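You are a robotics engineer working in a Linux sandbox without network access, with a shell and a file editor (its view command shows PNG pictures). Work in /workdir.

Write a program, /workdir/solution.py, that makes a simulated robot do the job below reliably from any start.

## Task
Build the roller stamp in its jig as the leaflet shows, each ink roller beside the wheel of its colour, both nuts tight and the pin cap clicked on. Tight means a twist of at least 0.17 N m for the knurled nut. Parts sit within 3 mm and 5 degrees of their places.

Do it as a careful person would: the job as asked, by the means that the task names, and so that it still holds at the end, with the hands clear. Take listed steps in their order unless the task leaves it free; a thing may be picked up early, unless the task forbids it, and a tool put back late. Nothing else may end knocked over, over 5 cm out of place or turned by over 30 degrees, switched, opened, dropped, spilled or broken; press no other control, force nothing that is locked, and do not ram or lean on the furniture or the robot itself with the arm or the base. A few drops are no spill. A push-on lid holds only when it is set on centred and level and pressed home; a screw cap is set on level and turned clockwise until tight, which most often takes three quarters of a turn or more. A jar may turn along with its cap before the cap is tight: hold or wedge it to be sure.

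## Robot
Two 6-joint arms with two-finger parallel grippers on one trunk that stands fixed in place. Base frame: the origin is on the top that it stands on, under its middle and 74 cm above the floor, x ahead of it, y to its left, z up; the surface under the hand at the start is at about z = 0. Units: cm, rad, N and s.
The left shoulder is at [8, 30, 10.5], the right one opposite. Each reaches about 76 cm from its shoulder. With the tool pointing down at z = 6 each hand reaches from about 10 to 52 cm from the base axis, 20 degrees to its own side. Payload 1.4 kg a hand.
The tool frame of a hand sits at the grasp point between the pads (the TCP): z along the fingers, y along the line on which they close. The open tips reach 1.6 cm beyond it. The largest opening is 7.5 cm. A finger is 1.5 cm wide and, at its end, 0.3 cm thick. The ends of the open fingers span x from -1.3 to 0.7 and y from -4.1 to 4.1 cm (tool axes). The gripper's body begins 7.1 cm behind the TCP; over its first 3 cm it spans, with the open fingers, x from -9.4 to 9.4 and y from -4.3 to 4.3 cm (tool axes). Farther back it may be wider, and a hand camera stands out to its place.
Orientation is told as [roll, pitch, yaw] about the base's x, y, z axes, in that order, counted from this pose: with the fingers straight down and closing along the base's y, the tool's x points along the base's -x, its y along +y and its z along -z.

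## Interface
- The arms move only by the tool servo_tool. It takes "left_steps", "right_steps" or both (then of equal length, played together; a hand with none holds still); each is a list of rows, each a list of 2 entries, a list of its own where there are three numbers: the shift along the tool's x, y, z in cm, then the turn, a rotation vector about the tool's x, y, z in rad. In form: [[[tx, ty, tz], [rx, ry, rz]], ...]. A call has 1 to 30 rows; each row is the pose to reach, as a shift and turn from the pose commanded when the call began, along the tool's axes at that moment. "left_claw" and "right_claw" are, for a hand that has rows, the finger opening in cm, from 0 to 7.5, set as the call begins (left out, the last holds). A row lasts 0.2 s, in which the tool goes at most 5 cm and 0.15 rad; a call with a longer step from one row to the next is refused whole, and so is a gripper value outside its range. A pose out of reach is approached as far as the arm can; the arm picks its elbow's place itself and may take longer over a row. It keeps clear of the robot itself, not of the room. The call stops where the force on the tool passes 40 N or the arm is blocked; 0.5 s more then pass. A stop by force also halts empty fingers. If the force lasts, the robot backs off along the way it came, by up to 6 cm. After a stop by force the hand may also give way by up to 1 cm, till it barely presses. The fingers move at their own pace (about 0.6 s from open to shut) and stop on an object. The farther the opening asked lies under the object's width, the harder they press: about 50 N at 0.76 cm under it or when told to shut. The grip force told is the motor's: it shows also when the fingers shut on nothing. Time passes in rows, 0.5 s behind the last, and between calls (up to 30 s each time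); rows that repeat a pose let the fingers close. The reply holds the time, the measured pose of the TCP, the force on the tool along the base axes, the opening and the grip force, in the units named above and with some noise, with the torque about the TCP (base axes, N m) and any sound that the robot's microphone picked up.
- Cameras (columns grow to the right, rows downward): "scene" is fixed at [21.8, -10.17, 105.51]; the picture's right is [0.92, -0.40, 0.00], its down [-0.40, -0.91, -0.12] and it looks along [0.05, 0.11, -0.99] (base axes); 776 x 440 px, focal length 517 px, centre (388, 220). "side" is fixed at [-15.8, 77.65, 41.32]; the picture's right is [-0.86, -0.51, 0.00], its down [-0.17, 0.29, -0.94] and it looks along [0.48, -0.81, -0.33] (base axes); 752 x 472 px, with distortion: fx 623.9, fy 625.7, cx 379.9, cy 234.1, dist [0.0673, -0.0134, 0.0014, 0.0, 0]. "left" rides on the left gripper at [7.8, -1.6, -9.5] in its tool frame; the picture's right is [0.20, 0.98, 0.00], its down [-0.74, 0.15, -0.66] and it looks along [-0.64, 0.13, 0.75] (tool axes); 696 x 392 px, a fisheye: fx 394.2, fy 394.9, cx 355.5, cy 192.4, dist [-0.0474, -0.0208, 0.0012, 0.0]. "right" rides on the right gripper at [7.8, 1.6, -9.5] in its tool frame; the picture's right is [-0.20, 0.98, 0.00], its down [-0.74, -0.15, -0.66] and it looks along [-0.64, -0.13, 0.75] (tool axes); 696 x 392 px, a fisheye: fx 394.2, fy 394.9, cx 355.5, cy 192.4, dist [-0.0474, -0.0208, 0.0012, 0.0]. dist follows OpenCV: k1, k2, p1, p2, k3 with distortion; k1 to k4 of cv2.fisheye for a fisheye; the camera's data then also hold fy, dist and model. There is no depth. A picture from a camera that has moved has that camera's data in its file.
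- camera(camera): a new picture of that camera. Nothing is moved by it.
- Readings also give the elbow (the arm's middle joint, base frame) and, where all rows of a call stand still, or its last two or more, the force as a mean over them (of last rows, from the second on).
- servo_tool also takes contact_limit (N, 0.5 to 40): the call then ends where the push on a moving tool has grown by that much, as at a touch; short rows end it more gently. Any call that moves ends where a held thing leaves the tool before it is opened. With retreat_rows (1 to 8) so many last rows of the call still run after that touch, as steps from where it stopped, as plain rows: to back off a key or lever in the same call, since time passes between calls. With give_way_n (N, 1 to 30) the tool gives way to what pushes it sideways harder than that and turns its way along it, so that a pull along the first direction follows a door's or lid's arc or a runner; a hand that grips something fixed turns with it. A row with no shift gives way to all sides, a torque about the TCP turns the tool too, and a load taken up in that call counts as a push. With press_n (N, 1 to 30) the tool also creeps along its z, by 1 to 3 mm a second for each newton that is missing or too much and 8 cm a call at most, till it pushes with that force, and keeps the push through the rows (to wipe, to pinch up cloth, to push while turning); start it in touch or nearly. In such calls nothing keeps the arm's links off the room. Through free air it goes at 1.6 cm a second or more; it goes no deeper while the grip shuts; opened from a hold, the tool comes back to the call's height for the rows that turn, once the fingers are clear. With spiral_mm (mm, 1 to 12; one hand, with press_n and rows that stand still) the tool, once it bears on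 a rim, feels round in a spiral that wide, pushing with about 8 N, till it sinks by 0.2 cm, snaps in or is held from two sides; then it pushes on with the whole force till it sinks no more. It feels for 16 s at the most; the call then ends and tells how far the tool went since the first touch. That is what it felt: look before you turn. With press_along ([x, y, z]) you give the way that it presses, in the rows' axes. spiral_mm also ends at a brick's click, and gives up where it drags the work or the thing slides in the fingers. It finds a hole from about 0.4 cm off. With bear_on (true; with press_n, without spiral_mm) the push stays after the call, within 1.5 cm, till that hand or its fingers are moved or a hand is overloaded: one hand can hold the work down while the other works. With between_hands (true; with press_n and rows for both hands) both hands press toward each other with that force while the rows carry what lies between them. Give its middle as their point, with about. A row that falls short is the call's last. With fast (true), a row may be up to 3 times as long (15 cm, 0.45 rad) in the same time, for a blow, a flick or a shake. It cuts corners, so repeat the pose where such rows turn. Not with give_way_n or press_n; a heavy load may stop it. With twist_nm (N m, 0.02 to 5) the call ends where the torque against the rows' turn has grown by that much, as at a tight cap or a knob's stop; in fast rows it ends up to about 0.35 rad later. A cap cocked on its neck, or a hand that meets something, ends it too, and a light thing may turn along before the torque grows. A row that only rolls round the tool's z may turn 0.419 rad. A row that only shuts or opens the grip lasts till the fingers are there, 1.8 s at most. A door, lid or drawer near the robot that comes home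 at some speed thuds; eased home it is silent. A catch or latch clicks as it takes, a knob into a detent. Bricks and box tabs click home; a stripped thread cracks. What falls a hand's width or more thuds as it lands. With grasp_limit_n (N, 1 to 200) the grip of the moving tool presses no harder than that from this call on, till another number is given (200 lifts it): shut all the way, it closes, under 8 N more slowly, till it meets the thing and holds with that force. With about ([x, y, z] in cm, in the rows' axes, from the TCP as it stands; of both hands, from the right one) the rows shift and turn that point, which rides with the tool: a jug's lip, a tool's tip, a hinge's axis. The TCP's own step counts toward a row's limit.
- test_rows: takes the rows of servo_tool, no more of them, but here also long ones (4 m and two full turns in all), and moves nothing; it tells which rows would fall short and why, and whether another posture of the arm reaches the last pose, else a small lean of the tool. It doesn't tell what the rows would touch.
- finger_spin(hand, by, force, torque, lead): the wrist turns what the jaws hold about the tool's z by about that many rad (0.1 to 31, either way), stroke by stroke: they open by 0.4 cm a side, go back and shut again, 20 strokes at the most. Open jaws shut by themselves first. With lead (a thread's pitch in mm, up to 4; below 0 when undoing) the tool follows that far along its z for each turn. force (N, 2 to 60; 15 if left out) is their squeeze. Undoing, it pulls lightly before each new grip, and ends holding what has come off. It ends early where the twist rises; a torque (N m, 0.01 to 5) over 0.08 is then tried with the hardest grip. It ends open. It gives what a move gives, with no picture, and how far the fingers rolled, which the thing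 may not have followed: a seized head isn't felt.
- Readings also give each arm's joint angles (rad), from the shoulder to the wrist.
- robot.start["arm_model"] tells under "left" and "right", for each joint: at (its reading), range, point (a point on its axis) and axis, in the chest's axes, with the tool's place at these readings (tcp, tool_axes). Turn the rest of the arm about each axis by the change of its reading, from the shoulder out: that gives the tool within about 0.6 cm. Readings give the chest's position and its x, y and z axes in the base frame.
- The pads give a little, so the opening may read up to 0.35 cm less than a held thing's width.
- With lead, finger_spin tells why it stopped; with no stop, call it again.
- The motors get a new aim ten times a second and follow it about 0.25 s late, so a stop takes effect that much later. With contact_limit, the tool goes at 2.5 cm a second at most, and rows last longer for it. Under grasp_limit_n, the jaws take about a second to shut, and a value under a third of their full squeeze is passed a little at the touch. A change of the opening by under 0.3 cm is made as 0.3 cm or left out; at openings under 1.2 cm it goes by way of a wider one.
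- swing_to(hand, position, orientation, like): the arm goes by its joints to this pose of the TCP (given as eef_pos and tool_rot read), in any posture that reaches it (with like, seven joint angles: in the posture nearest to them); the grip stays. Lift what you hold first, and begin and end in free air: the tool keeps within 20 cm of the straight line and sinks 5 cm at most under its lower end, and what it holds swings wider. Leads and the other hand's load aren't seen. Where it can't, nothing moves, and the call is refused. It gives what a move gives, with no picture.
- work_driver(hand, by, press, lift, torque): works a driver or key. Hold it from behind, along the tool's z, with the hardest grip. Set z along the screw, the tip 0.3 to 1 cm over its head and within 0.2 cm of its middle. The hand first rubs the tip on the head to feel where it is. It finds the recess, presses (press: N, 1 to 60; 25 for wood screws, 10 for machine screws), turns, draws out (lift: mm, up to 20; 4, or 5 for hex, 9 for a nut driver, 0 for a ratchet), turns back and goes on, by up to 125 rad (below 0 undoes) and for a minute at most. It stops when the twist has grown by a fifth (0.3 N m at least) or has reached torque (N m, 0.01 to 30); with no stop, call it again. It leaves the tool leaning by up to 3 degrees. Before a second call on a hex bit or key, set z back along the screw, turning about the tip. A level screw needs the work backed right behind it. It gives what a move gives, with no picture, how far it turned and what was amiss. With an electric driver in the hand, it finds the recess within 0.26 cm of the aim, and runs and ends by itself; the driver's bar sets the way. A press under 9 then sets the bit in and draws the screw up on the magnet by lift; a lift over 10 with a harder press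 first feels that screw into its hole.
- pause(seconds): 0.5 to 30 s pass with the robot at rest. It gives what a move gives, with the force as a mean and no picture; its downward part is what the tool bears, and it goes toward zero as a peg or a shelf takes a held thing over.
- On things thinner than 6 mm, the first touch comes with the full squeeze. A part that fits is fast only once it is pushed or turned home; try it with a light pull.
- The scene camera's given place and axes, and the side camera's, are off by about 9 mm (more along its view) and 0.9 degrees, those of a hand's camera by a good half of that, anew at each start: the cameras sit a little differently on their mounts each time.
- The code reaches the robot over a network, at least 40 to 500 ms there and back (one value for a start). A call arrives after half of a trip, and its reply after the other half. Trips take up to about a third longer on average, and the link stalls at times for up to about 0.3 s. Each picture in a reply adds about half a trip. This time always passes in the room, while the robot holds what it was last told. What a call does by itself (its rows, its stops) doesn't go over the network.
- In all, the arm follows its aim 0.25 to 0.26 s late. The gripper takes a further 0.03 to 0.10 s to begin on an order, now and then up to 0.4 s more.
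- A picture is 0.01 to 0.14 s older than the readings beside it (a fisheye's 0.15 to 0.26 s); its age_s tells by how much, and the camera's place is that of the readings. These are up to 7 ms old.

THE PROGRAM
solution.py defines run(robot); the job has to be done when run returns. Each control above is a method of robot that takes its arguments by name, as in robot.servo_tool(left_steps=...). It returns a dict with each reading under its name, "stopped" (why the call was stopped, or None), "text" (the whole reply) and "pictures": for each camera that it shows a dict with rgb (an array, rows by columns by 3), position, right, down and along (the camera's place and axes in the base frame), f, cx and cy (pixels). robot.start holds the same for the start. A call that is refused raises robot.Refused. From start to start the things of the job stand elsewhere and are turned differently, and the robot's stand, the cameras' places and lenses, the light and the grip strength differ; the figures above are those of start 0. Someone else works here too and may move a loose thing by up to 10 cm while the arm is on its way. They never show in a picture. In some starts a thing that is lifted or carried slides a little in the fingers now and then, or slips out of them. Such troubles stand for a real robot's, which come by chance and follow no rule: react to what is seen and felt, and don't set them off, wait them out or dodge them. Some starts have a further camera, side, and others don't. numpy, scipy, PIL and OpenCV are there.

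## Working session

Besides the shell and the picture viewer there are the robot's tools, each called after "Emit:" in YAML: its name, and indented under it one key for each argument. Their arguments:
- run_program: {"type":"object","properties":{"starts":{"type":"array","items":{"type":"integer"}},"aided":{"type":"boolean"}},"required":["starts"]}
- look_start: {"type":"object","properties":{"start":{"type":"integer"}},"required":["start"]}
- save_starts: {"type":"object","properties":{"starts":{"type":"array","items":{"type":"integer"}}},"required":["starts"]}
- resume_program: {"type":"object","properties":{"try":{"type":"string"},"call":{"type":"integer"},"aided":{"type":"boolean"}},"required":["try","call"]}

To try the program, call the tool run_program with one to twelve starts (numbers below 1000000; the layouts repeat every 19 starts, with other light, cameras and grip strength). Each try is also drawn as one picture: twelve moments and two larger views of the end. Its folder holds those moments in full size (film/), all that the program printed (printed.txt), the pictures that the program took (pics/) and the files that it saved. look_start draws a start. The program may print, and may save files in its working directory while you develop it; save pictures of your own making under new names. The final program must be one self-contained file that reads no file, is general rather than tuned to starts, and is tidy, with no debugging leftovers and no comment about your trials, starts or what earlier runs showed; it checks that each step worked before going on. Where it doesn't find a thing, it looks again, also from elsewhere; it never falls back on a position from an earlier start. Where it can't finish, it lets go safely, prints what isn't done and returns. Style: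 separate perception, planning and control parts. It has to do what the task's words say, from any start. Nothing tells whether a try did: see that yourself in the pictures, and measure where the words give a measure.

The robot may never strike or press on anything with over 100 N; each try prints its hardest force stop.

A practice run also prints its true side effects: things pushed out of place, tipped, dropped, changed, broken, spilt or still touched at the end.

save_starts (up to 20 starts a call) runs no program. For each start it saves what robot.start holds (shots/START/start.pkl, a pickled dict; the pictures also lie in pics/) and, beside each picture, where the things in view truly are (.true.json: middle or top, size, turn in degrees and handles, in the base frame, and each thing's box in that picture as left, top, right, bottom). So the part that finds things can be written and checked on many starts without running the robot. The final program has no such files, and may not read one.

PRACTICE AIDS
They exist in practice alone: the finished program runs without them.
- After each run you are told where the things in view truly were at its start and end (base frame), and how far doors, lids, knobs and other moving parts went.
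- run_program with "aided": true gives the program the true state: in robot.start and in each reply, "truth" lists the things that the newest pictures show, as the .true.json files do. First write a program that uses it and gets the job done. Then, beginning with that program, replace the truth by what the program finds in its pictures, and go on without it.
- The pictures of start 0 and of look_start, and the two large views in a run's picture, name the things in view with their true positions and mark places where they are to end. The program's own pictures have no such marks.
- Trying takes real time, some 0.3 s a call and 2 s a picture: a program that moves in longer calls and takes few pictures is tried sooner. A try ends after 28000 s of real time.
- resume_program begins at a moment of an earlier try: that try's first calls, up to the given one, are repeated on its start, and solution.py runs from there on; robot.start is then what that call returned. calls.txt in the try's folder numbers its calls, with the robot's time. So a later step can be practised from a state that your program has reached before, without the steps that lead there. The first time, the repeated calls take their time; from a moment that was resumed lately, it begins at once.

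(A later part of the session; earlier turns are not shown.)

```bash
cd /workdir && cat src/40_calibration.py src/45_table.py src/50_planning.py
```

```text
# ======================================================================================
# Perception: where the jig, the hands and their cameras truly are
# ======================================================================================

SIDES = ("left", "right")


class Calibration:
    """A Kalman filter over the jig, the frame in it, the part last looked at, and the errors of both arms."""

    JIG, PLAY, PART, SHAKE = np.split(np.arange(15), [3, 6, 9])
    FRAME_PLAY = np.array([0.04, 0.04, 0.005])

    # An arm's errors, as expected and how far they may be off: offsets of its joints that last, offsets
    # that hold only near the present posture, its camera's mount, its stand, and its joints' sag.
    EXPECTED = np.array([np.zeros(6)] * 4 + [[0, 0.008, 0.005, 0.01, 0.02, 0]])
    SPREAD = np.array([[0.012, 0.015, 0.015, 0.02, 0.02, 0.03], [0.0015, 0.0015, 0.002, 0.002, 0.002, 0.0025],
                       [0.4, 0.4, 0.6, 0.006, 0.006, 0.006], [0.4, 0.4, 0.25, 0.01, 0.012, 0.001],
                       [0.001, 0.008, 0.008, 0.01, 0.015, 0.001]])

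    def __init__(self, start):
        self.nominal = {side: Kinematics(start, side) for side in SIDES}
        self.state = np.r_[np.zeros(15), np.tile(self.EXPECTED.ravel(), 2)]
        self.spread = np.diag(np.r_[np.zeros(15), np.tile(self.SPREAD.ravel(), 2)] ** 2)
        self.posture = {side: np.zeros(6) for side in SIDES}

    @staticmethod
    def slots(side):
        return 15 + 30 * SIDES.index(side) + np.arange(30).reshape(5, 6)

    def restart(self, slots, values, deviations):
        self.state[slots] = values
        self.spread[slots], self.spread[:, slots] = 0.0, 0.0
        self.spread[slots, slots] = np.square(deviations)

    def expect_jig(self, rough):
        self.restart(self.JIG, (*rough[:2, 3], heading(rough)), (1.3, 1.3, 0.03))
        self.restart(self.PLAY, 0.0, self.FRAME_PLAY)

    def expect_frame_moved(self):
        self.spread[self.PLAY, self.PLAY] += self.FRAME_PLAY ** 2

    def flat(self, slots, state=None, z=0.0):
        return flat_pose(*(self.state if state is None else state)[slots], z)

    def jig(self, state=None):
        return self.flat(self.JIG, state)

    def frame(self, state=None):
        return self.jig(state) @ self.flat(self.PLAY, state)

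    def errors(self, side, state):
        return (self.state if state is None else state)[self.slots(side)]

    def kinematics(self, side, state=None):
        return self.nominal[side].displaced(self.errors(side, state)[3])

    def offsets(self, side, joints, state=None):
        lasting, local, _, _, sag = self.errors(side, state)
        return lasting + local + sag * self.nominal[side].loads(joints)

    def mount(self, side, state=None):
        return camera_mount(side) @ small_pose(self.errors(side, state)[2])

    def camera(self, view, state=None):
        joints = view.joints + self.offsets(view.side, view.joints, state)
        return self.kinematics(view.side, state).forward(joints) @ self.mount(view.side, state)

    def place(self, view):
        """Gives a hand's new picture its pose; the further the arm has moved, the less local offsets hold."""
        local = self.slots(view.side)[1]
        kept = 0.9 * np.exp(-np.linalg.norm(view.joints - self.posture[view.side]) / 0.4)
        self.posture[view.side] = view.joints
        self.state[local] *= kept
        self.spread[local] *= kept
        self.spread[:, local] *= kept
        self.spread[local, local] += (1 - kept ** 2) * self.SPREAD[1] ** 2
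        view.pose = self.camera(view)

    def match(self, view, bodies, frames_at, fixed):
        """Fits bodies to a picture, given their poses in the camera's axes as a function of the state.

        Returns the fit, and the matrix that turns its numbers into changes of the state.
        """
        self.restart(self.SHAKE, 0.0, [0.01] * 3 + [0.0007] * 3)

        def placing(state):
            return small_pose(state[self.SHAKE]) @ np.array(frames_at(state))

        values, vectors = np.linalg.eigh(self.spread)
        root = vectors * np.sqrt(np.maximum(values, 0))
        slope = jacobian(lambda state: placing(state)[:, :3].ravel(), self.state, 1e-6)
        _, sizes, ways = np.linalg.svd(slope @ root, full_matrices=False)
        gain = root @ ways[sizes > 1e-4].T
        return fit_outline(view, bodies, lambda x: placing(self.state + gain @ x), gain.shape[1], fixed), gain

    def learn(self, view, fit, gain, least):
        """Takes a fit into the state if it is well supported and not too far from what was expected."""
        if fit.support < least or fit.x @ fit.x > 50:
            return False
        known = np.eye(len(fit.x)) - np.linalg.inv(np.eye(len(fit.x)) + fit.information)
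        self.state, self.spread = self.state + gain @ fit.x, self.spread - gain @ known @ gain.T
        view.pose = self.camera(view)
        return True

    def learn_mount(self, view):
        fingers = finger_solids(view.width, True)
        return self.learn(view, *self.match(view, [fingers], lambda state: [inverse(self.mount(view.side, state))], ()), 0.75)

    def match_jig(self, view, stamp, fixed):
        def frames_at(state):
            return inverse(self.camera(view, state)) @ np.array([self.jig(state), self.frame(state)])

        return self.match(view, [BOARD, stamp], frames_at, fixed)

    def learn_jig(self, view, stamp, fixed):
        return self.learn(view, *self.match_jig(view, stamp, fixed), 0.6)

    def orient_jig(self, view, fixed):
        """Turns the jig's pose by half a turn if the picture shows the pin on the other side."""
        supports = []
        for _ in range(2):
            supports.append(self.match_jig(view, FRAME, fixed)[0].support)
            self.state[self.JIG[2]] += np.pi
        self.state[self.JIG[2]] = wrap(self.state[self.JIG[2]] + np.pi * (supports[1] > supports[0] + 0.05))

    def learn_part(self, view, part, fixed):
        """The exact pose of a part that is expected roughly; None if its outline isn't there."""
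        height = part.pose[2, 3]
        self.restart(self.PART, (*part.pose[:2, 3], heading(part.pose)), (0.6, 0.6, 0.04 * (part.shape is PLATE)))

        def frames_at(state):
            return [inverse(self.camera(view, state)) @ self.flat(self.PART, state, height)]

        found = self.learn(view, *self.match(view, [part.shape.solids], frames_at, fixed), 0.55)
        return self.flat(self.PART, z=height) if found else None
class Table:
    """What is known to stand where: the jig with the steps built so far, the leaflet, the loose parts."""

    def __init__(self, calibration):
        self.calibration = calibration
        self.leaflet = self.bars = None
        self.loose, self.built, self.doubted = [], [], []

    def stamp(self):
        """The frame and what is built on it, in its own axes."""
        return FRAME + [solid for step in self.built for solid in moved(step.shape.solids, pose((0, step.y, step.seat)))]

    def fixtures(self):
        placed = ((LEAFLET, self.leaflet), (BARS, self.bars))
        return STAND + [solid.moved(frame) for solid, frame in placed if frame is not None]

    def hulls(self, without=()):
        return [part.shape.hull.moved(part.pose) for part in self.loose if all(part is not other for other in without)]

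    def structures(self):
        """All but the loose parts, as it looks."""
        return (moved(BOARD, self.calibration.jig(), False) + moved(self.stamp(), self.calibration.frame(), False)
                + self.fixtures())

    def obstacles(self, without=()):
        built = [step.shape.hull.moved(pose((0, step.y, step.seat))) for step in self.built]
        return moved(BOARD + FRAME + built, self.calibration.frame()) + self.fixtures() + self.hulls(without)

    def parts(self, shape):
        return [part for part in self.loose if part.shape is shape]

    def missing(self):
        """The shapes of which fewer are known to lie about than are still needed."""
        needed = [step.shape for step in STEPS[len(self.built):]]
        return [shape for shape in needed if sum(self.credit(part) > 0.7 for part in self.parts(shape)) < needed.count(shape)]

    def credit(self, part):
        """A sighting's score, less for each time that a closer look there came to nothing."""
        return part.score - 0.15 * sum(other.shape is part.shape and apart(other.pose, part.pose) < 2 for other in self.doubted)

    def replace(self, part, *others):
        self.loose = [other for other in self.loose if other is not part] + list(others)

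    def survey(self, view, robot_solids):
        """Takes in the loose parts that a picture shows and returns them; those that it lacks lose credit."""
        shapes = list(dict.fromkeys(step.shape for step in STEPS[len(self.built):]))
        seen = find_plate(view, self.structures() + robot_solids)[:1] if PLATE in shapes else []
        if seen and self.bars is None:
            self.bars = flat_pose(*seen[0].pose[:2, 3], heading(seen[0].pose))
        if seen and apart(seen[0].pose, self.bars) > 2.5:
            seen = [seen[0]._replace(pose=shifted(seen[0].pose, -UP * PLATE_REST))]
        around = self.structures() + robot_solids
        plates = [solid for part in seen or self.parts(PLATE) for solid in moved(PLATE.solids, part.pose)]
        seen += find_round_parts(view, [shape for shape in shapes if shape is not PLATE], around + plates)
        tops = np.array([part.pose[:3, 3] + UP * part.shape.height for part in self.loose]).reshape(-1, 3)
        earlier = [part._replace(score=part.score * (0.6 if shown else 0.98))
                   for part, shown in zip(self.loose, in_sight(view, tops, around)) if part.shape in shapes]
        earlier = [part for part in earlier if all(apart(part.pose, new.pose) > new.shape.radius for new in seen
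                                                   if new.shape is part.shape)]
        self.loose = [part for part in distinct(seen + earlier) if part.score > 0.35]
        return [part for part in self.loose if any(part is new for new in seen)]
# ======================================================================================
# Planning: where the hand has room, how to hold each part, and how to get there
# ======================================================================================

TILTS = (0.0, 0.1, 0.2, 0.32, 0.45, 0.6)
YAWS = np.linspace(-np.pi, np.pi, 36, endpoint=False)


@lru_cache(maxsize=None)
def hand_spheres(side, width):
    """Middles and radii of spheres that fill the gripper and its camera, in the tool's axes."""
    sections, spheres = np.array(FINGER).T, []
    for z in (1.45, 1.1, 0.6, 0.0, -0.7, -1.4, -2.2, -3.1, -4.1, -5.2):
        front, back, inner, outer = (np.interp(-z, -sections[0], values) for values in sections[1:])
        radius = (outer - inner) / 2
        spheres += [(x, sign * (width / 2 + inner + radius), z, radius)
                    for x in np.linspace(back + radius, front - radius, 4 if z > 0.5 else 6) for sign in (-1, 1)]
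    spheres += [(x, y, -7.5, 1.3) for x in np.linspace(-8.1, -0.5, 5) for y in np.linspace(-3.3, 3.3, 5)]
    camera = camera_mount(side)[:3, 3]
    spheres += [(*(camera + [0.5, 0, -0.5]), 2.3)] + [(x, camera[1] * x / 8, -11.2, 1.2) for x in (0.0, 2.0, 4.0)]
    return np.array(spheres + [(-4.4, 0, z, 3.3) for z in (-11.0, -14.5)])


def load_spheres(shape, held):
    """Spheres round a part that sits in the tool's axes at `held`."""
    middles = [(0, y, z) for y in ((-6.2, -3.1, 0, 3.1, 6.2) if shape is PLATE else (0,))
               for z in np.arange(0.3, shape.height, 1.5)]
    radius = min(shape.radius, 0.8)
    ring = (shape.radius - radius) * rot(YAWS[::6, None] * UP)[:, 0]
    return np.array([(*point, radius) for middle in middles for point in apply(held, ring + middle)])


def clearance(kinematics, joints, spheres, obstacles, floor=True, enough=3.0):
    """For each row of joint angles, the least gap between the arm and the obstacles."""
    tool, hinges = kinematics.chain(joints)
    links = np.linspace(hinges[:, 1], hinges[:, 2], 5, axis=1)
    points = np.concatenate([spheres[:, :3] @ tool[:, :3, :3].transpose(0, 2, 1) + tool[:, None, :3, 3],
                             links, hinges[:, 3:]], 1)
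    radii = np.broadcast_to(np.r_[spheres[:, 3], np.full(6, 4.8)], points.shape[:2])
    gaps = np.minimum(points[..., 2] - radii, enough) if floor else np.full(radii.shape, enough)
    low, high = points - (radii + enough)[..., None], points + (radii + enough)[..., None]
    for solid in obstacles:
        least, most = solid.corners.min(0), solid.corners.max(0)
        rows = np.flatnonzero(np.all((low.min(1) < most) & (high.max(1) > least), axis=-1))
        row, column = np.nonzero(np.all((low[rows] < most) & (high[rows] > least), axis=-1))
        near = rows[row], column
        gaps[near] = np.minimum(gaps[near], solid.distance(points[near]) - radii[near])
    return gaps.min(1)


def hand_axes(tilt, yaw):
    """The tool's axes; `tilt` points the fingers away from the camera."""
    return rot(UP * yaw) @ rot([0, -tilt, 0]) @ TOOL_DOWN


def hold(shape, tilt, yaw):
    """The tool's pose on a part, in the part's frame."""
    axes = hand_axes(tilt, yaw)
    return pose(UP * (shape.pinch + 0.6 * np.sin(tilt)) - axes @ TIP, axes)


def grasp(part, tilt, yaw):
    """The tool's pose on a loose part, with the fingertips kept off the table."""
    return shifted(part.pose @ hold(part.shape, tilt, yaw), UP * max(0.0, 0.03 - part.pose[2, 3] - part.shape.pinch))


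def headroom(shape):
    """How far above its grasp the hand is clear of a part."""
    return max(shape.height - shape.pinch, 1.6)


def column(frame, rises):
    """A pose at several heights."""
    return np.array([shifted(frame, UP * rise) for rise in rises])


def column_room(kinematics, tools, rises, spheres, obstacles):
    """For each tool pose and rise: the joints' room to their limits, and the gap to the obstacles."""
    joints, room = (a.reshape(len(tools), len(rises), -1) for a in
                    kinematics.solve(np.concatenate([column(tool, rises) for tool in tools])))
    gaps = np.zeros(room.shape[:2])
    reached = room[..., 0] > 0
    if reached.any():
        gaps[reached] = clearance(kinematics, joints[reached], spheres, obstacles, floor=False, enough=2.0)
    return room[..., 0], gaps


def tightness(room, gap):
    """A cost that grows as a joint nears its limit or the hand nears something; inf if it's too near."""
    return np.where((room > 0.035) & (gap > 0.1), (0.06 / np.maximum(room, 0.01)) ** 2 + (0.5 / np.maximum(gap, 0.01)) ** 2, np.inf)


Pick = namedtuple("Pick", "cost side tilt yaw opening part")
Place = namedtuple("Place", "cost yaw release sweep")
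COST = attrgetter("cost")


def plan_picks(kinematics, side, tilt, part, obstacles):
    """The ways to take a part off the table, or to set it down there."""
    shape = part.shape
    yaws = np.array([-np.pi / 2, np.pi / 2]) if shape is PLATE else YAWS
    tools = np.array([grasp(part, tilt, yaw) for yaw in yaws])
    rises = np.r_[0.0, 0.7, 1.5, np.linspace(2.5, headroom(shape) + 3.0, 3)]
    eyes = (tools @ camera_mount(side))[:, :3, 3] + UP * 2.0
    middle = part.pose[:3, 3] + UP * shape.height
    _, depth = nearest_solid(moved(obstacles, pose(-middle)), unit(eyes - middle))
    hidden = 4.0 * (depth < np.linalg.norm(eyes - middle, axis=1))
    picks = []
    for margin, extra in ((0.8, 0.0), (0.35, 2.0)):
        opening = 2 * (shape.radius + margin)
        room, gaps = column_room(kinematics, tools, rises, hand_spheres(side, opening), obstacles)
        costs = tightness(room.min(1), gaps.min(1)) + hidden + extra
        picks += [Pick(cost, side, tilt, yaw, opening, part) for cost, yaw in zip(costs, yaws) if np.isfinite(cost)]
    return sorted(picks, key=COST)


def plan_places(kinematics, side, tool, step, frame, obstacles):
    """The ways to lead a part down its rod with the tool at a pose in the part's frame. Each has the
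    part's yaw, the height at which the hand has to let go, and how far it can turn a nut from there."""
    shape = step.shape
    yaws = np.zeros(1) if shape is PLATE else YAWS
    tools = np.array([frame @ flat_pose(0, step.y, yaw) @ tool for yaw in yaws])
    heights = np.r_[step.top + 1.5, np.linspace(step.top, step.seat, int((step.top - step.seat) / 0.7) + 2)]
    above = [solid for solid in obstacles if solid.corners[:, 2].max() > step.seat + shape.pinch + 0.05]
    width = 2 * shape.radius + (0.8 if shape is NUT else 0.3)
    room, gaps = column_room(kinematics, tools, heights, hand_spheres(side, width), above)
    room, gaps = np.minimum.accumulate(room, 1), np.minimum.accumulate(gaps, 1)
    costs = tightness(room, gaps) + 0.3 * (heights - step.seat) + np.maximum(heights - step.seat - 4.0, 0) * 3
    costs[:, heights > max(step.top - 1.3, step.seat + 0.01)] = np.inf
    releases, costs, sweeps = heights[costs.argmin(1)], costs.min(1), np.zeros(len(yaws))
    if shape is NUT:
        free = np.cumprod([np.roll(costs < 2.5, k) for k in range(len(yaws))], axis=0)
        sweeps = (free.sum(0) - 1) * 2 * np.pi / len(yaws)
        costs = np.where(sweeps > 0.6, costs + 8 / np.maximum(sweeps, 0.1), np.inf)
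    return sorted(Place(*values) for values in zip(costs, yaws, releases, sweeps) if np.isfinite(values[0]))


class Planner:
    """Chooses the hand, the part and the grasp for a step."""

    TILT_COST, DOUBT_COST, FAIR_COST = 4.0, 40.0, 20.0

    def __init__(self, table, step):
        self.table, self.step = table, step
        self.arms = {side: table.calibration.kinematics(side) for side in SIDES}
        self.place_cost = lru_cache(maxsize=None)(self.place_cost)

    def place_cost(self, side, tilt, yaw=0.0):
        obstacles = self.table.obstacles(self.table.parts(self.step.shape))
        places = plan_places(self.arms[side], side, hold(self.step.shape, tilt, yaw), self.step,
                             self.table.calibration.frame(), obstacles)
        return (places[0].cost if places else np.inf) + self.TILT_COST * tilt

    def picks(self, part, leaving):
        """The best way to take a part for each hand and tilt; for the plate also for each side of it."""
        obstacles, count = self.table.obstacles([leaving]), 4 if part.shape is PLATE else 1
        return [pick for side, tilt in product(SIDES, TILTS)
                for pick in plan_picks(self.arms[side], side, tilt, part, obstacles)[:count]]

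    def through(self, pick):
        """A pick with the cost of the placing that follows it."""
        return pick._replace(cost=pick.cost + self.place_cost(pick.side, pick.tilt, pick.yaw * (pick.part.shape is PLATE)))

    def relays(self, picks, spots):
        """For some spots on the table: a pick, and a way to set that part down there for a better grasp."""
        part = picks[0].part
        for spot in spots:
            ways = self.picks(part._replace(pose=flat_pose(*spot[:2], heading(self.table.calibration.jig()))), part)
            onward = min((self.through(way).cost for way in ways), default=np.inf)
            for pick, way in product(picks, ways):
                if (pick.side, pick.tilt) == (way.side, way.tilt) and (part.shape is not PLATE or pick.yaw == way.yaw):
                    yield pick._replace(cost=pick.cost + way.cost + self.TILT_COST * pick.tilt + onward + 10), way

    def choose(self, spots):
        """The best pick, and where to set the part down if it can't go to its rod with that grasp."""
        options = []
        parts = sorted(self.table.parts(self.step.shape), key=self.table.credit, reverse=True)
        for part in parts:
            doubt = self.DOUBT_COST * (self.table.credit(parts[0]) - self.table.credit(part))
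            if doubt < min((pick.cost for pick, _ in options), default=np.inf):
                picks = [pick._replace(cost=pick.cost + doubt) for pick in self.picks(part, part)]
                options += [(self.through(pick), None) for pick in picks]
                if picks and min(pick.cost for pick, _ in options) > self.FAIR_COST:
                    options += self.relays(picks, spots)
        options = [option for option in options if np.isfinite(option[0].cost)]
        return min(options, key=lambda option: option[0].cost, default=(None, None))

    def regrasp(self):
        """The best hand and tilt for a part that is on its rod."""
        return min(product(SIDES, TILTS), key=lambda way: self.place_cost(*way))


def plan_spots(table, view, shape, count=6):
    """Bare spots on the table before the jig, well apart from each other, where both hands may reach."""
    jig = table.calibration.jig()[:3, 3]
    places = np.array(list(product(np.arange(12, jig[0] + 6, 2.0), np.arange(-24, 24.1, 2.0), [0.0])))
    size = np.abs(shape.hull.corners[:, :2]).max()
    gaps = np.min([solid.distance(places + UP * 0.3) for solid in table.obstacles()], axis=0) - size
    merits = np.minimum(gaps, 6.0) - 0.25 * np.linalg.norm(places - [24.0, jig[1] / 3, 0.0], axis=1)
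    merits[(gaps < 1.0) | ~find_bare_spots(view, places, size + 0.5)] = -np.inf
    spots = []
    while len(spots) < count and np.isfinite(merits.max()):
        spots.append(places[merits.argmax()])
        merits[np.linalg.norm(places - spots[-1], axis=1) < 5.0] = -np.inf
    return spots


def first_clear(kinematics, side, tools, obstacles):
    """The first of some tool poses that the arm reaches with room to spare, as a list of one or none."""
    room, gaps = column_room(kinematics, tools, [0.0], hand_spheres(side, 7.5), obstacles)
    return [tool for tool, fits in zip(tools, (room[:, 0] > 0.08) & (gaps[:, 0] > 1.5)) if fits][:1]


def plan_jig_views(kinematics, side, jig, obstacles):
    """Tool poses from which the hand's camera sees the jig, from several sides."""
    dx, dy, _ = jig[:3, 3] - kinematics.base
    views = []
    for turn, lead in ((0.0, 0.65), (0.8, 0.55), (-0.8, 0.55), (0.0, 0.45)):
        tools = [flat_pose(*jig[:2, 3], np.arctan2(dy, dx) + turn * share)
                 @ pose((-(height - 5) * np.tan(lead + tilt), 0, height), hand_axes(tilt, 0)) @ pose(-camera_mount(side)[:3, 3])
                 for share, height, tilt in product((1.0, 0.7, 0.4), (27, 24), TILTS[:-1])]
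        views += first_clear(kinematics, side, tools, obstacles)
    return views


def plan_lookouts(kinematics, side, obstacles):
    """Tool poses from which the hand's camera sees the table round the arm."""
    views = []
    for swing, reach in ((-0.2, 14), (-0.2, 32), (0.4, 32), (0.4, 14), (1.0, 14), (1.0, 32)):
        tools = [flat_pose(*kinematics.base[:2], kinematics.hand * swing) @ pose((reach, 0, 19), hand_axes(tilt, 0))
                 for tilt in (-0.2, *TILTS)]
        views += first_clear(kinematics, side, tools, obstacles)
    return views


def joint_path(corners, step=0.08):
    """Rows of joint angles, at most a step apart, along straight lines through some corners."""
    legs = [np.linspace(a, b, int(np.abs(b - a).max() / step) + 2)[1:] for a, b in zip(corners, corners[1:]) if (a != b).any()]
    return np.vstack(legs or corners[-1:])


def route(kinematics, start, goal, spheres, obstacles):
    """Rows of joint angles from start to goal: the shortest of some arches that keeps clear."""
    lifts = np.array([[0, 0, 0, 0, 0, 0], [0, -0.12, -0.03, 0, 0, 0], [0, -0.3, 0.05, -0.05, 0, 0], [0, -0.6, 0.3, -0.15, 0, 0]])
    ends = clearance(kinematics, np.array([start, goal]), spheres, obstacles)
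    options = []
    for up, down in product(lifts, lifts):
        corners = [start, *np.clip([start + up, goal + down], *(kinematics.limits + [0.05, -0.05]).T), goal]
        path = joint_path(corners, 0.03)
        along = np.cumsum(np.linalg.norm(np.diff(kinematics.forward(np.vstack([start, path]))[:, :3, 3], axis=0), axis=1))
        wanted = np.minimum(np.minimum(ends[0] + 0.2 * along, ends[1] + 0.2 * (along[-1] - along)) - 0.3, 2.5)
        lack = max(0.0, (wanted - clearance(kinematics, path, spheres, obstacles)).max())
        options.append((200 * lack + along[-1], len(options), corners))
        if not lack and len(options) == 1:
            break
    return joint_path(min(options)[2])
```

```bash
cd /workdir && cat src/60_control.py src/65_hand.py
```

```text
# ======================================================================================
# Control: one arm
# ======================================================================================

class Mishap(Exception):
    """Something didn't go as it should."""


class Arm:
    """Leads an arm along paths of true joint angles, with its friction and play allowed for."""

    FRICTION = np.array([8.0, 9.0, 20.0, 20.5, 17.5, 18.0]) / 1000
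    DROOP = np.array([0.0, -3.5, -2.5, 0.0, 0.0, 0.0]) / 1000
    PLAY = np.array([3.0, 1.2, 0.0, 1.0, 1.0, 3.3]) / 1000

    def __init__(self, robot, side, calibration):
        self.robot, self.side, self.calibration = robot, side, calibration
        self.nominal = calibration.nominal[side]
        self.way = np.zeros(6)
        self.read(robot.start)
        self.command = self.reading.copy()

    def call(self, control, **arguments):
        try:
            return getattr(self.robot, control)(**arguments)
        except self.robot.Refused as refusal:
            raise Mishap(f"the {self.side} arm refused a move: {refusal}") from refusal

    def read(self, reply):
        axes = Rotation.from_euler("xyz", reply[f"{self.side}_tool_rot"]).as_matrix() @ TOOL_DOWN
        self.reading = self.nominal.solve(pose(reply[f"{self.side}_eef_pos"], axes))[0]
        self.width = reply[f"{self.side}_width"]
        self.reply = reply

    @property
    def kinematics(self):
        return self.calibration.kinematics(self.side)

    @property
    def joints(self):
        return self.reading - self.PLAY * self.way + self.calibration.offsets(self.side, self.reading)

    @property
    def tool(self):
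        return self.kinematics.forward(self.joints)

    def aim(self, joints, way):
        """The command that brings the joints to these angles, moving the given way."""
        friction = self.FRICTION + np.eye(6)[1] * 0.0226 * abs(self.nominal.loads(joints)[1] + 0.03)
        reading = joints - self.calibration.offsets(self.side, joints - self.joints + self.reading)
        return np.clip(reading + way * (friction + self.PLAY) + self.DROOP, *self.nominal.limits.T)

    def follow(self, path, width=None, rest=1):
        """Goes through rows of joint angles; a joint that turns round is first wound up for it."""
        commands, last, way = [], self.joints, self.way
        for joints in path:
            turned = np.where(np.abs(joints - last) > 0.0012, np.sign(joints - last), way)
            if not commands and (turned != way).any():
                commands.append(np.where(turned != way, self.aim(last, turned), self.command))
            way, last = turned, np.where(np.abs(joints - last) > 0.0012, joints, last)
            commands.append(self.aim(joints, way))
        self.way = way
        self.send(commands + commands[-1:] * rest, width)

    def send(self, commands, width=None, **options):
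        """Sends joint commands as rows of tool poses."""
        rows, last = [], self.command
        for command in commands:
            step = pose_step(self.nominal.forward(last), self.nominal.forward(command))
            count = int(max(np.linalg.norm(step[:3]) / 4.5, np.linalg.norm(step[3:]) / 0.135)) + 1
            rows += list(np.linspace(last, command, count + 1)[1:])
            last = command
        for first in range(0, len(rows), 30):
            origin = self.nominal.forward(self.command)
            steps = [pose_step(origin, self.nominal.forward(row)).reshape(2, 3).tolist() for row in rows[first:first + 30]]
            claw = {} if width is None else {f"{self.side}_claw": float(np.clip(width, 0, 7.5))}
            self.read(self.call("servo_tool", **{f"{self.side}_steps": steps}, **claw, **options))
            self.command = rows[first:first + 30][-1]
            if self.reply["stopped"]:
                self.command = self.reading.copy()
                raise Mishap(self.reply["stopped"])

    def anchor(self):
        """Commands an absolute pose, in free air, so that the rows' starting point is known."""
        self.command = np.clip(self.command, *(self.nominal.limits + [0.02, -0.02]).T)
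        target = self.nominal.forward(self.command)
        angles = Rotation.from_matrix(target[:3, :3] @ TOOL_DOWN).as_euler("xyz")
        self.read(self.call("swing_to", hand=self.side, position=target[:3, 3].tolist(), orientation=angles.tolist(),
                            like=np.insert(self.command, 2, 0.0).tolist()))

    def grip(self, width, **options):
        self.send([self.command], width, **options)

    def look(self):
        view = View(self.robot.camera(camera=self.side)["pictures"][self.side])
        told = self.nominal.solve(view.camera.told @ inverse(camera_mount(self.side)))[0]
        view.side, view.width, view.joints = self.side, self.width, told - self.PLAY * self.way
        self.reading = told
        self.calibration.place(view)
        return view
# ======================================================================================
# Control: what a hand does with the parts
# ======================================================================================

class Hand(Arm):
    """An arm that knows the table: it travels round things, lands exactly and measures what it sees."""

    PARKED = np.array([-1.0, -0.6, 2.0, 1.3, np.pi / 2, 0.0])
    STIFFNESS = np.array([60.0, 60.0, 60.0, 40.0, 10.0, 10.0])
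    FULL_GRIP, FIRM_GRIP, LIGHT_GRIP = 200, 50, 10
    TIGHT = 0.32

    # Where to aim beside a rod, in turn, while a part doesn't go on: x, y and (for the plate) yaw.
    SEARCH = ((0, 0, 0), (0, 0, 0), (0.13, 0, 0), (-0.13, 0, 0), (0, 0.13, 0.012), (0, -0.13, -0.012))

    def __init__(self, robot, side, table):
        super().__init__(robot, side, table.calibration)
        self.table = table
        self.mount_views = 0
        self.shape = self.held = self.origin = None
        self.way_out = None
        self.on_rod = False

    # ---- Moving ----

    def joints_for(self, tool):
        return self.kinematics.solve(tool)[0]

    def travel(self, joints, width=None):
        spheres = hand_spheres(self.side, round(max(self.width, width or 0.0), 1))
        if self.shape:
            spheres = np.vstack([spheres, load_spheres(self.shape, self.held)])
        self.follow(route(self.kinematics, self.joints, joints, spheres, self.table.obstacles()), width, rest=0)

    def fold(self):
        """Goes to the parking place without knowing the table: up, in, and round at that height."""
        raised = self.joints + [0, -0.35, 0, 0, 0, 0]
        corners = [self.joints, raised, np.r_[raised[0], self.PARKED[1:]], self.PARKED]
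        self.follow(joint_path(corners))
        self.anchor()

    def park(self):
        if np.abs(self.joints - self.PARKED).max() > 0.1:
            self.travel(self.PARKED)
            self.anchor()

    def slide(self, tool, pace=0.8, rest=1):
        """Goes straight to a pose, by `pace` cm a row."""
        shift = (self.tool - tool)[:3, 3]
        shares = np.linspace(1, 0, int(np.linalg.norm(shift) / pace) + 2)[1:]
        self.follow(self.joints_for(np.array([shifted(tool, shift * share) for share in shares])), rest=rest)

    def land(self, tool, width=None):
        """Comes down to a pose with every joint already moving the way that it goes on from there."""
        joints = self.joints_for(tool)
        onward = joints - self.joints_for(shifted(tool, UP * 0.8))
        way = np.where(np.abs(onward) > 0.002, np.sign(onward), 1.0)
        start = joints - way * np.maximum(np.abs(onward), 0.012)
        if np.abs(start - self.joints).max() > 0.06:
            self.travel(start, width)
        else:
            self.follow([start], width, rest=0)
        self.follow(np.linspace(start, joints, 3)[1:])
        self.command = self.command + 0.6 * np.clip(self.joints - joints, -0.01, 0.01)

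    def rise(self):
        """Goes back up from between the things that it has reached into."""
        way_out, self.way_out = self.way_out, None
        if way_out is not None:
            self.slide(way_out, 1.2, rest=0)

    # ---- Looking ----

    def look(self):
        view = super().look()
        if self.mount_views < 4 and self.shape is None and self.way_out is None:
            self.mount_views += self.calibration.learn_mount(view)
        return view

    def own_solids(self, view):
        """The fingers, and what they hold, in the base frame as a picture of this hand has them."""
        solids = finger_solids(self.width) + (moved(self.shape.solids, self.held) if self.shape else [])
        return moved(solids, view.pose @ inverse(self.calibration.mount(self.side)), False)

    def beside_jig(self, view):
        """What may hide the jig or show behind it, in the camera's axes."""
        return moved(self.own_solids(view) + self.table.fixtures() + self.table.hulls(), inverse(view.pose))

    def measure_jig(self, view):
        return self.calibration.learn_jig(view, self.table.stamp(), self.beside_jig(view))

    def measure_part(self, view, part):
        """The part in its exact place; None if its outline doesn't show where it's expected."""
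        around = self.own_solids(view) + self.table.structures() + self.table.hulls([part])
        exact = self.calibration.learn_part(view, part, moved(around, inverse(view.pose)))
        if exact is None:
            return None
        self.table.replace(part, part := part._replace(pose=exact))
        return part

    def measure_load(self, view):
        """Finds how the load sits in the fingers, and that it still does."""
        if not self.holds():
            raise Mishap(f"the {self.shape.name} is not in the fingers")
        mount = self.calibration.mount(self.side)
        around = moved(self.table.structures() + self.table.hulls(), inverse(view.pose))
        held = fit_load(view, self.shape, self.held, mount, moved(finger_solids(self.width), inverse(mount)) + around)
        self.held = self.held if held is None else held

    def holds(self):
        return self.shape is not None and -0.45 < self.width - 2 * self.shape.radius < 0.25

    def judge(self, view, step):
        """Whether a picture shows the step's part on its rod; None if it can't tell."""
        rest = step.top - 0.15 if step.shape is NUT else step.seat
        solids = moved(step.shape.solids, self.calibration.frame() @ pose((0, step.y, rest)))
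        gain = presence(view, solids, self.own_solids(view) + self.table.structures() + self.table.hulls())
        return None if gain is None or abs(gain) < 0.1 else gain > 0

    # ---- Taking parts and setting them down ----

    def confirm(self, part):
        """The part as a close look finds it."""
        view = self.look()
        seen = [other for other in self.table.survey(view, self.own_solids(view))
                if other.shape is part.shape and apart(other.pose, part.pose) < 2.0]
        if not seen and part.shape is PLATE:
            seen = self.table.parts(PLATE)
        exact = self.measure_part(view, seen[0]) if seen else None
        if exact is None:
            self.table.doubted.append(part)
            raise Mishap(f"the {part.shape.name} is not where it was seen")
        return exact

    def take(self, pick):
        shape, clear = pick.part.shape, headroom(pick.part.shape)
        self.land(shifted(grasp(pick.part, pick.tilt, pick.yaw), UP * (clear + 3.0)), pick.opening)
        part = self.confirm(pick.part)
        picks = plan_picks(self.kinematics, self.side, pick.tilt, part, self.table.obstacles([part]))
        if not picks:
            raise Mishap(f"there is no room to take the {shape.name}")
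        pick = min(picks, key=lambda other: other.cost + 5 * abs(wrap(other.yaw - pick.yaw)))
        self.land(shifted(grasp(part, pick.tilt, pick.yaw), UP * (clear + 0.6)), pick.opening)
        part = self.measure_part(self.look(), part) or part
        tool = grasp(part, pick.tilt, pick.yaw)
        if apart(tool, self.tool) > 0.08:
            self.land(shifted(tool, UP * (clear + 0.6)))
        self.way_out = shifted(tool, UP * 3.0)
        self.slide(tool, 0.5, rest=2)
        short = (self.tool - tool)[2, 3]
        if short > 0.5:
            raise Mishap(f"the fingers met something beside the {shape.name}")
        if short > 0.12:
            self.follow([self.joints_for(shifted(tool, UP * (short + 0.1)))])
        self.grip(0.0, grasp_limit_n=self.FULL_GRIP)
        self.shape, self.held = shape, inverse(self.tool) @ part.pose
        self.held[1, 3] = 0.0
        if not self.holds():
            self.release()
            raise Mishap(f"the fingers did not close on the {shape.name}")
        self.table.replace(part)
        self.origin = pick._replace(part=part)
        self.slide(self.way_out, 1.0)
        self.way_out = None
        self.measure_load(self.look())

    def release(self):
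        self.grip(2 * self.shape.radius + 0.8)
        self.shape, self.on_rod = None, False

    def set_down(self, way):
        """Stands the load on the table, as the reverse of a pick."""
        axes = grasp(way.part, way.tilt, way.yaw)[:3, :3] @ self.held[:3, :3]
        tool = flat_pose(*way.part.pose[:2, 3], heading(axes), way.part.pose[2, 3]) @ inverse(self.held)
        self.land(shifted(tool, UP * 3.0))
        self.way_out = shifted(tool, UP * (headroom(self.shape) + 1.5))
        self.slide(tool, 0.5, rest=2)
        self.release()
        self.table.loose.append(way.part)
        self.rise()

    def withdraw(self):
        """Lets go of what it holds where that is safe, and parks."""
        if self.holds() and not self.on_rod:
            self.rise()
            self.set_down(self.origin)
        if self.shape or self.width < 1.0:
            self.grip(max(self.width + 0.8, 3.0))
        self.shape, self.on_rod = None, False
        self.rise()
        self.park()

    # ---- Working at the rods ----

    def over(self, step, yaw, height, beside=(0, 0, 0), held=None):
        """The tool's pose for a part at a height on its rod."""
        x, y, turn = beside
        return self.calibration.frame() @ flat_pose(x, step.y + y, yaw + turn, height) @ inverse(self.held if held is None else held)

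    def load_offset(self, step):
        """Where the load is, from the top of its rod."""
        return apply(inverse(self.calibration.frame()), (self.tool @ self.held)[:3, 3]) - [0, step.y, step.top]

    def choose_place(self, step, near=None):
        places = plan_places(self.kinematics, self.side, inverse(self.held), step, self.calibration.frame(), self.table.obstacles())
        if not places:
            raise Mishap(f"the {step.shape.name} can't be brought to its rod in this grasp")
        return min(places, key=lambda place: place.cost + (0 if near is None else 10 * abs(wrap(place.yaw - near.yaw))))

    def hover(self, step, place, beside):
        """Brings the load just over its rod, as exactly as the camera tells."""
        self.land(self.over(step, place.yaw, step.top + 1.2, beside))
        view = self.look()
        self.measure_load(view)
        if not self.measure_jig(view):
            self.land(self.over(step, place.yaw, step.top + 1.5, (-0.5, 0.5, 0)))
            self.measure_jig(self.look())
        for _ in range(3):
            self.land(self.over(step, place.yaw, step.top + 0.4, beside))
            if np.linalg.norm(self.load_offset(step)[:2] - beside[:2]) < 0.07:
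                break

    def thread(self, step):
        """Brings the load onto its rod, and returns the way that it's placed."""
        place = self.choose_place(step)
        depth = 0.3 if step.shape is NUT else min(1.2, step.top - step.seat + 0.1)
        for beside in self.SEARCH:
            self.hover(step, place, beside)
            self.way_out = self.over(step, place.yaw, step.top + 1.5)
            self.slide(self.over(step, place.yaw, step.top - depth, beside), 0.3, rest=2)
            self.calibration.expect_frame_moved()
            if step.shape is NUT or self.load_offset(step)[2] < -0.5 * depth:
                self.on_rod = True
                return place
            self.rise()
        raise Mishap(f"the {step.shape.name} does not go onto its rod")

    def mount(self, step):
        """Puts the load on its rod and lets go; tells whether a picture shows it there (None: unsure)."""
        place = self.thread(step)
        if step.shape is NUT:
            self.grip(0.0, grasp_limit_n=self.LIGHT_GRIP)
            self.turn(step, place.yaw, place.yaw - place.sweep, step.top - 0.3)
            place = place._replace(yaw=place.yaw - place.sweep)
        elif step.shape is not CAP:
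            self.slide(self.over(step, place.yaw, place.release + 0.05), 0.7, rest=2)
        self.way_out = self.over(step, place.yaw, step.top + 1.5)
        self.release()
        self.slide(shifted(self.tool, UP * 1.5), 1.0)
        view = self.look()
        self.table.built.append(step)
        self.measure_jig(view)
        self.table.built.pop()
        self.rise()
        return self.judge(view, step)

    def turn(self, step, start, end, height, rest=1):
        """Swings the tool round a rod."""
        yaws = np.linspace(start, end, int(abs(end - start) / 0.12) + 2)[1:]
        self.follow(self.joints_for(np.array([self.over(step, yaw, height) for yaw in yaws])), rest=rest)

    def straddle(self, step, tilt):
        """Brings the open fingers round a part that is on its rod."""
        self.held = inverse(hold(step.shape, tilt, 0.0))
        place, opening = self.choose_place(step), 2 * step.shape.radius + 0.8
        self.land(self.over(step, place.yaw, step.top + 1.5), opening)
        if not self.measure_jig(self.look()):
            raise Mishap("the stamp does not show as it should")
        self.land(self.over(step, place.yaw, step.top + 1.2))
        self.way_out = self.over(step, place.yaw, step.top + 1.5)
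        self.slide(self.over(step, place.yaw, step.seat + 0.05), 0.5)
        return place

    def nudge(self, step, yaw, by):
        """Turns clockwise by a little and returns the torque against that (N m)."""
        self.turn(step, yaw, yaw - by, step.seat + 0.05, rest=2)
        return self.reply[f"{self.side}_torque"][2]

    def tighten(self, step, tilt):
        """Runs a nut down with a light grip, stroke by stroke; each begins with a firm try whether it's tight."""
        place, height = self.straddle(step, tilt), step.seat + 0.05
        low, opening = place.yaw - place.sweep, 2 * NUT.radius + 0.8
        friction = self.nudge(step, place.yaw, 0.06)
        yaw = place.yaw - 0.06
        for _ in range(int(60 / place.sweep)):
            self.turn(step, yaw, place.yaw, height)
            self.grip(0.0, grasp_limit_n=self.FIRM_GRIP)
            if abs(self.width - 2 * NUT.radius) > 0.45:
                raise Mishap("the nut is not on its rod")
            yaw, twist = place.yaw - 0.06, self.nudge(step, place.yaw, 0.06) - friction
            while 0.1 < twist < self.TIGHT and yaw - 0.03 > low:
                yaw, twist = yaw - 0.03, self.nudge(step, yaw, 0.03) - friction
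            if twist >= self.TIGHT:
                self.turn(step, yaw, yaw + 0.03, height)
                self.grip(opening)
                self.rise()
                return
            self.grip(0.0, grasp_limit_n=self.LIGHT_GRIP)
            self.turn(step, yaw, low, height)
            self.grip(opening)
            yaw = low
        raise Mishap("the nut does not get tight")

    def click(self, step, tilt):
        """Pushes the cap straight down, harder and harder, until it's heard to snap."""
        self.straddle(step, tilt)
        self.grip(0.0, grasp_limit_n=self.FULL_GRIP)
        if abs(self.width - 2 * CAP.radius) > 0.35:
            raise Mishap("the pin cap is not on its pin")
        base, heard = self.command, ""
        lever = jacobian(lambda joints: (self.kinematics.forward(joints) @ self.held)[2, 3] / 100, self.joints)
        for force in range(6, 34, 3):
            pushing = base - lever * force / self.STIFFNESS
            self.send([*np.linspace(self.command, pushing, 3)[1:], pushing, pushing])
            heard = self.reply.get("heard") or ""
            if "snap" in heard:
                break
        self.send(np.linspace(self.command, base, 6)[1:])
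        self.grip(2 * CAP.radius + 0.8)
        self.rise()
        if "snap" not in heard:
            raise Mishap("the pin cap does not click on")
```

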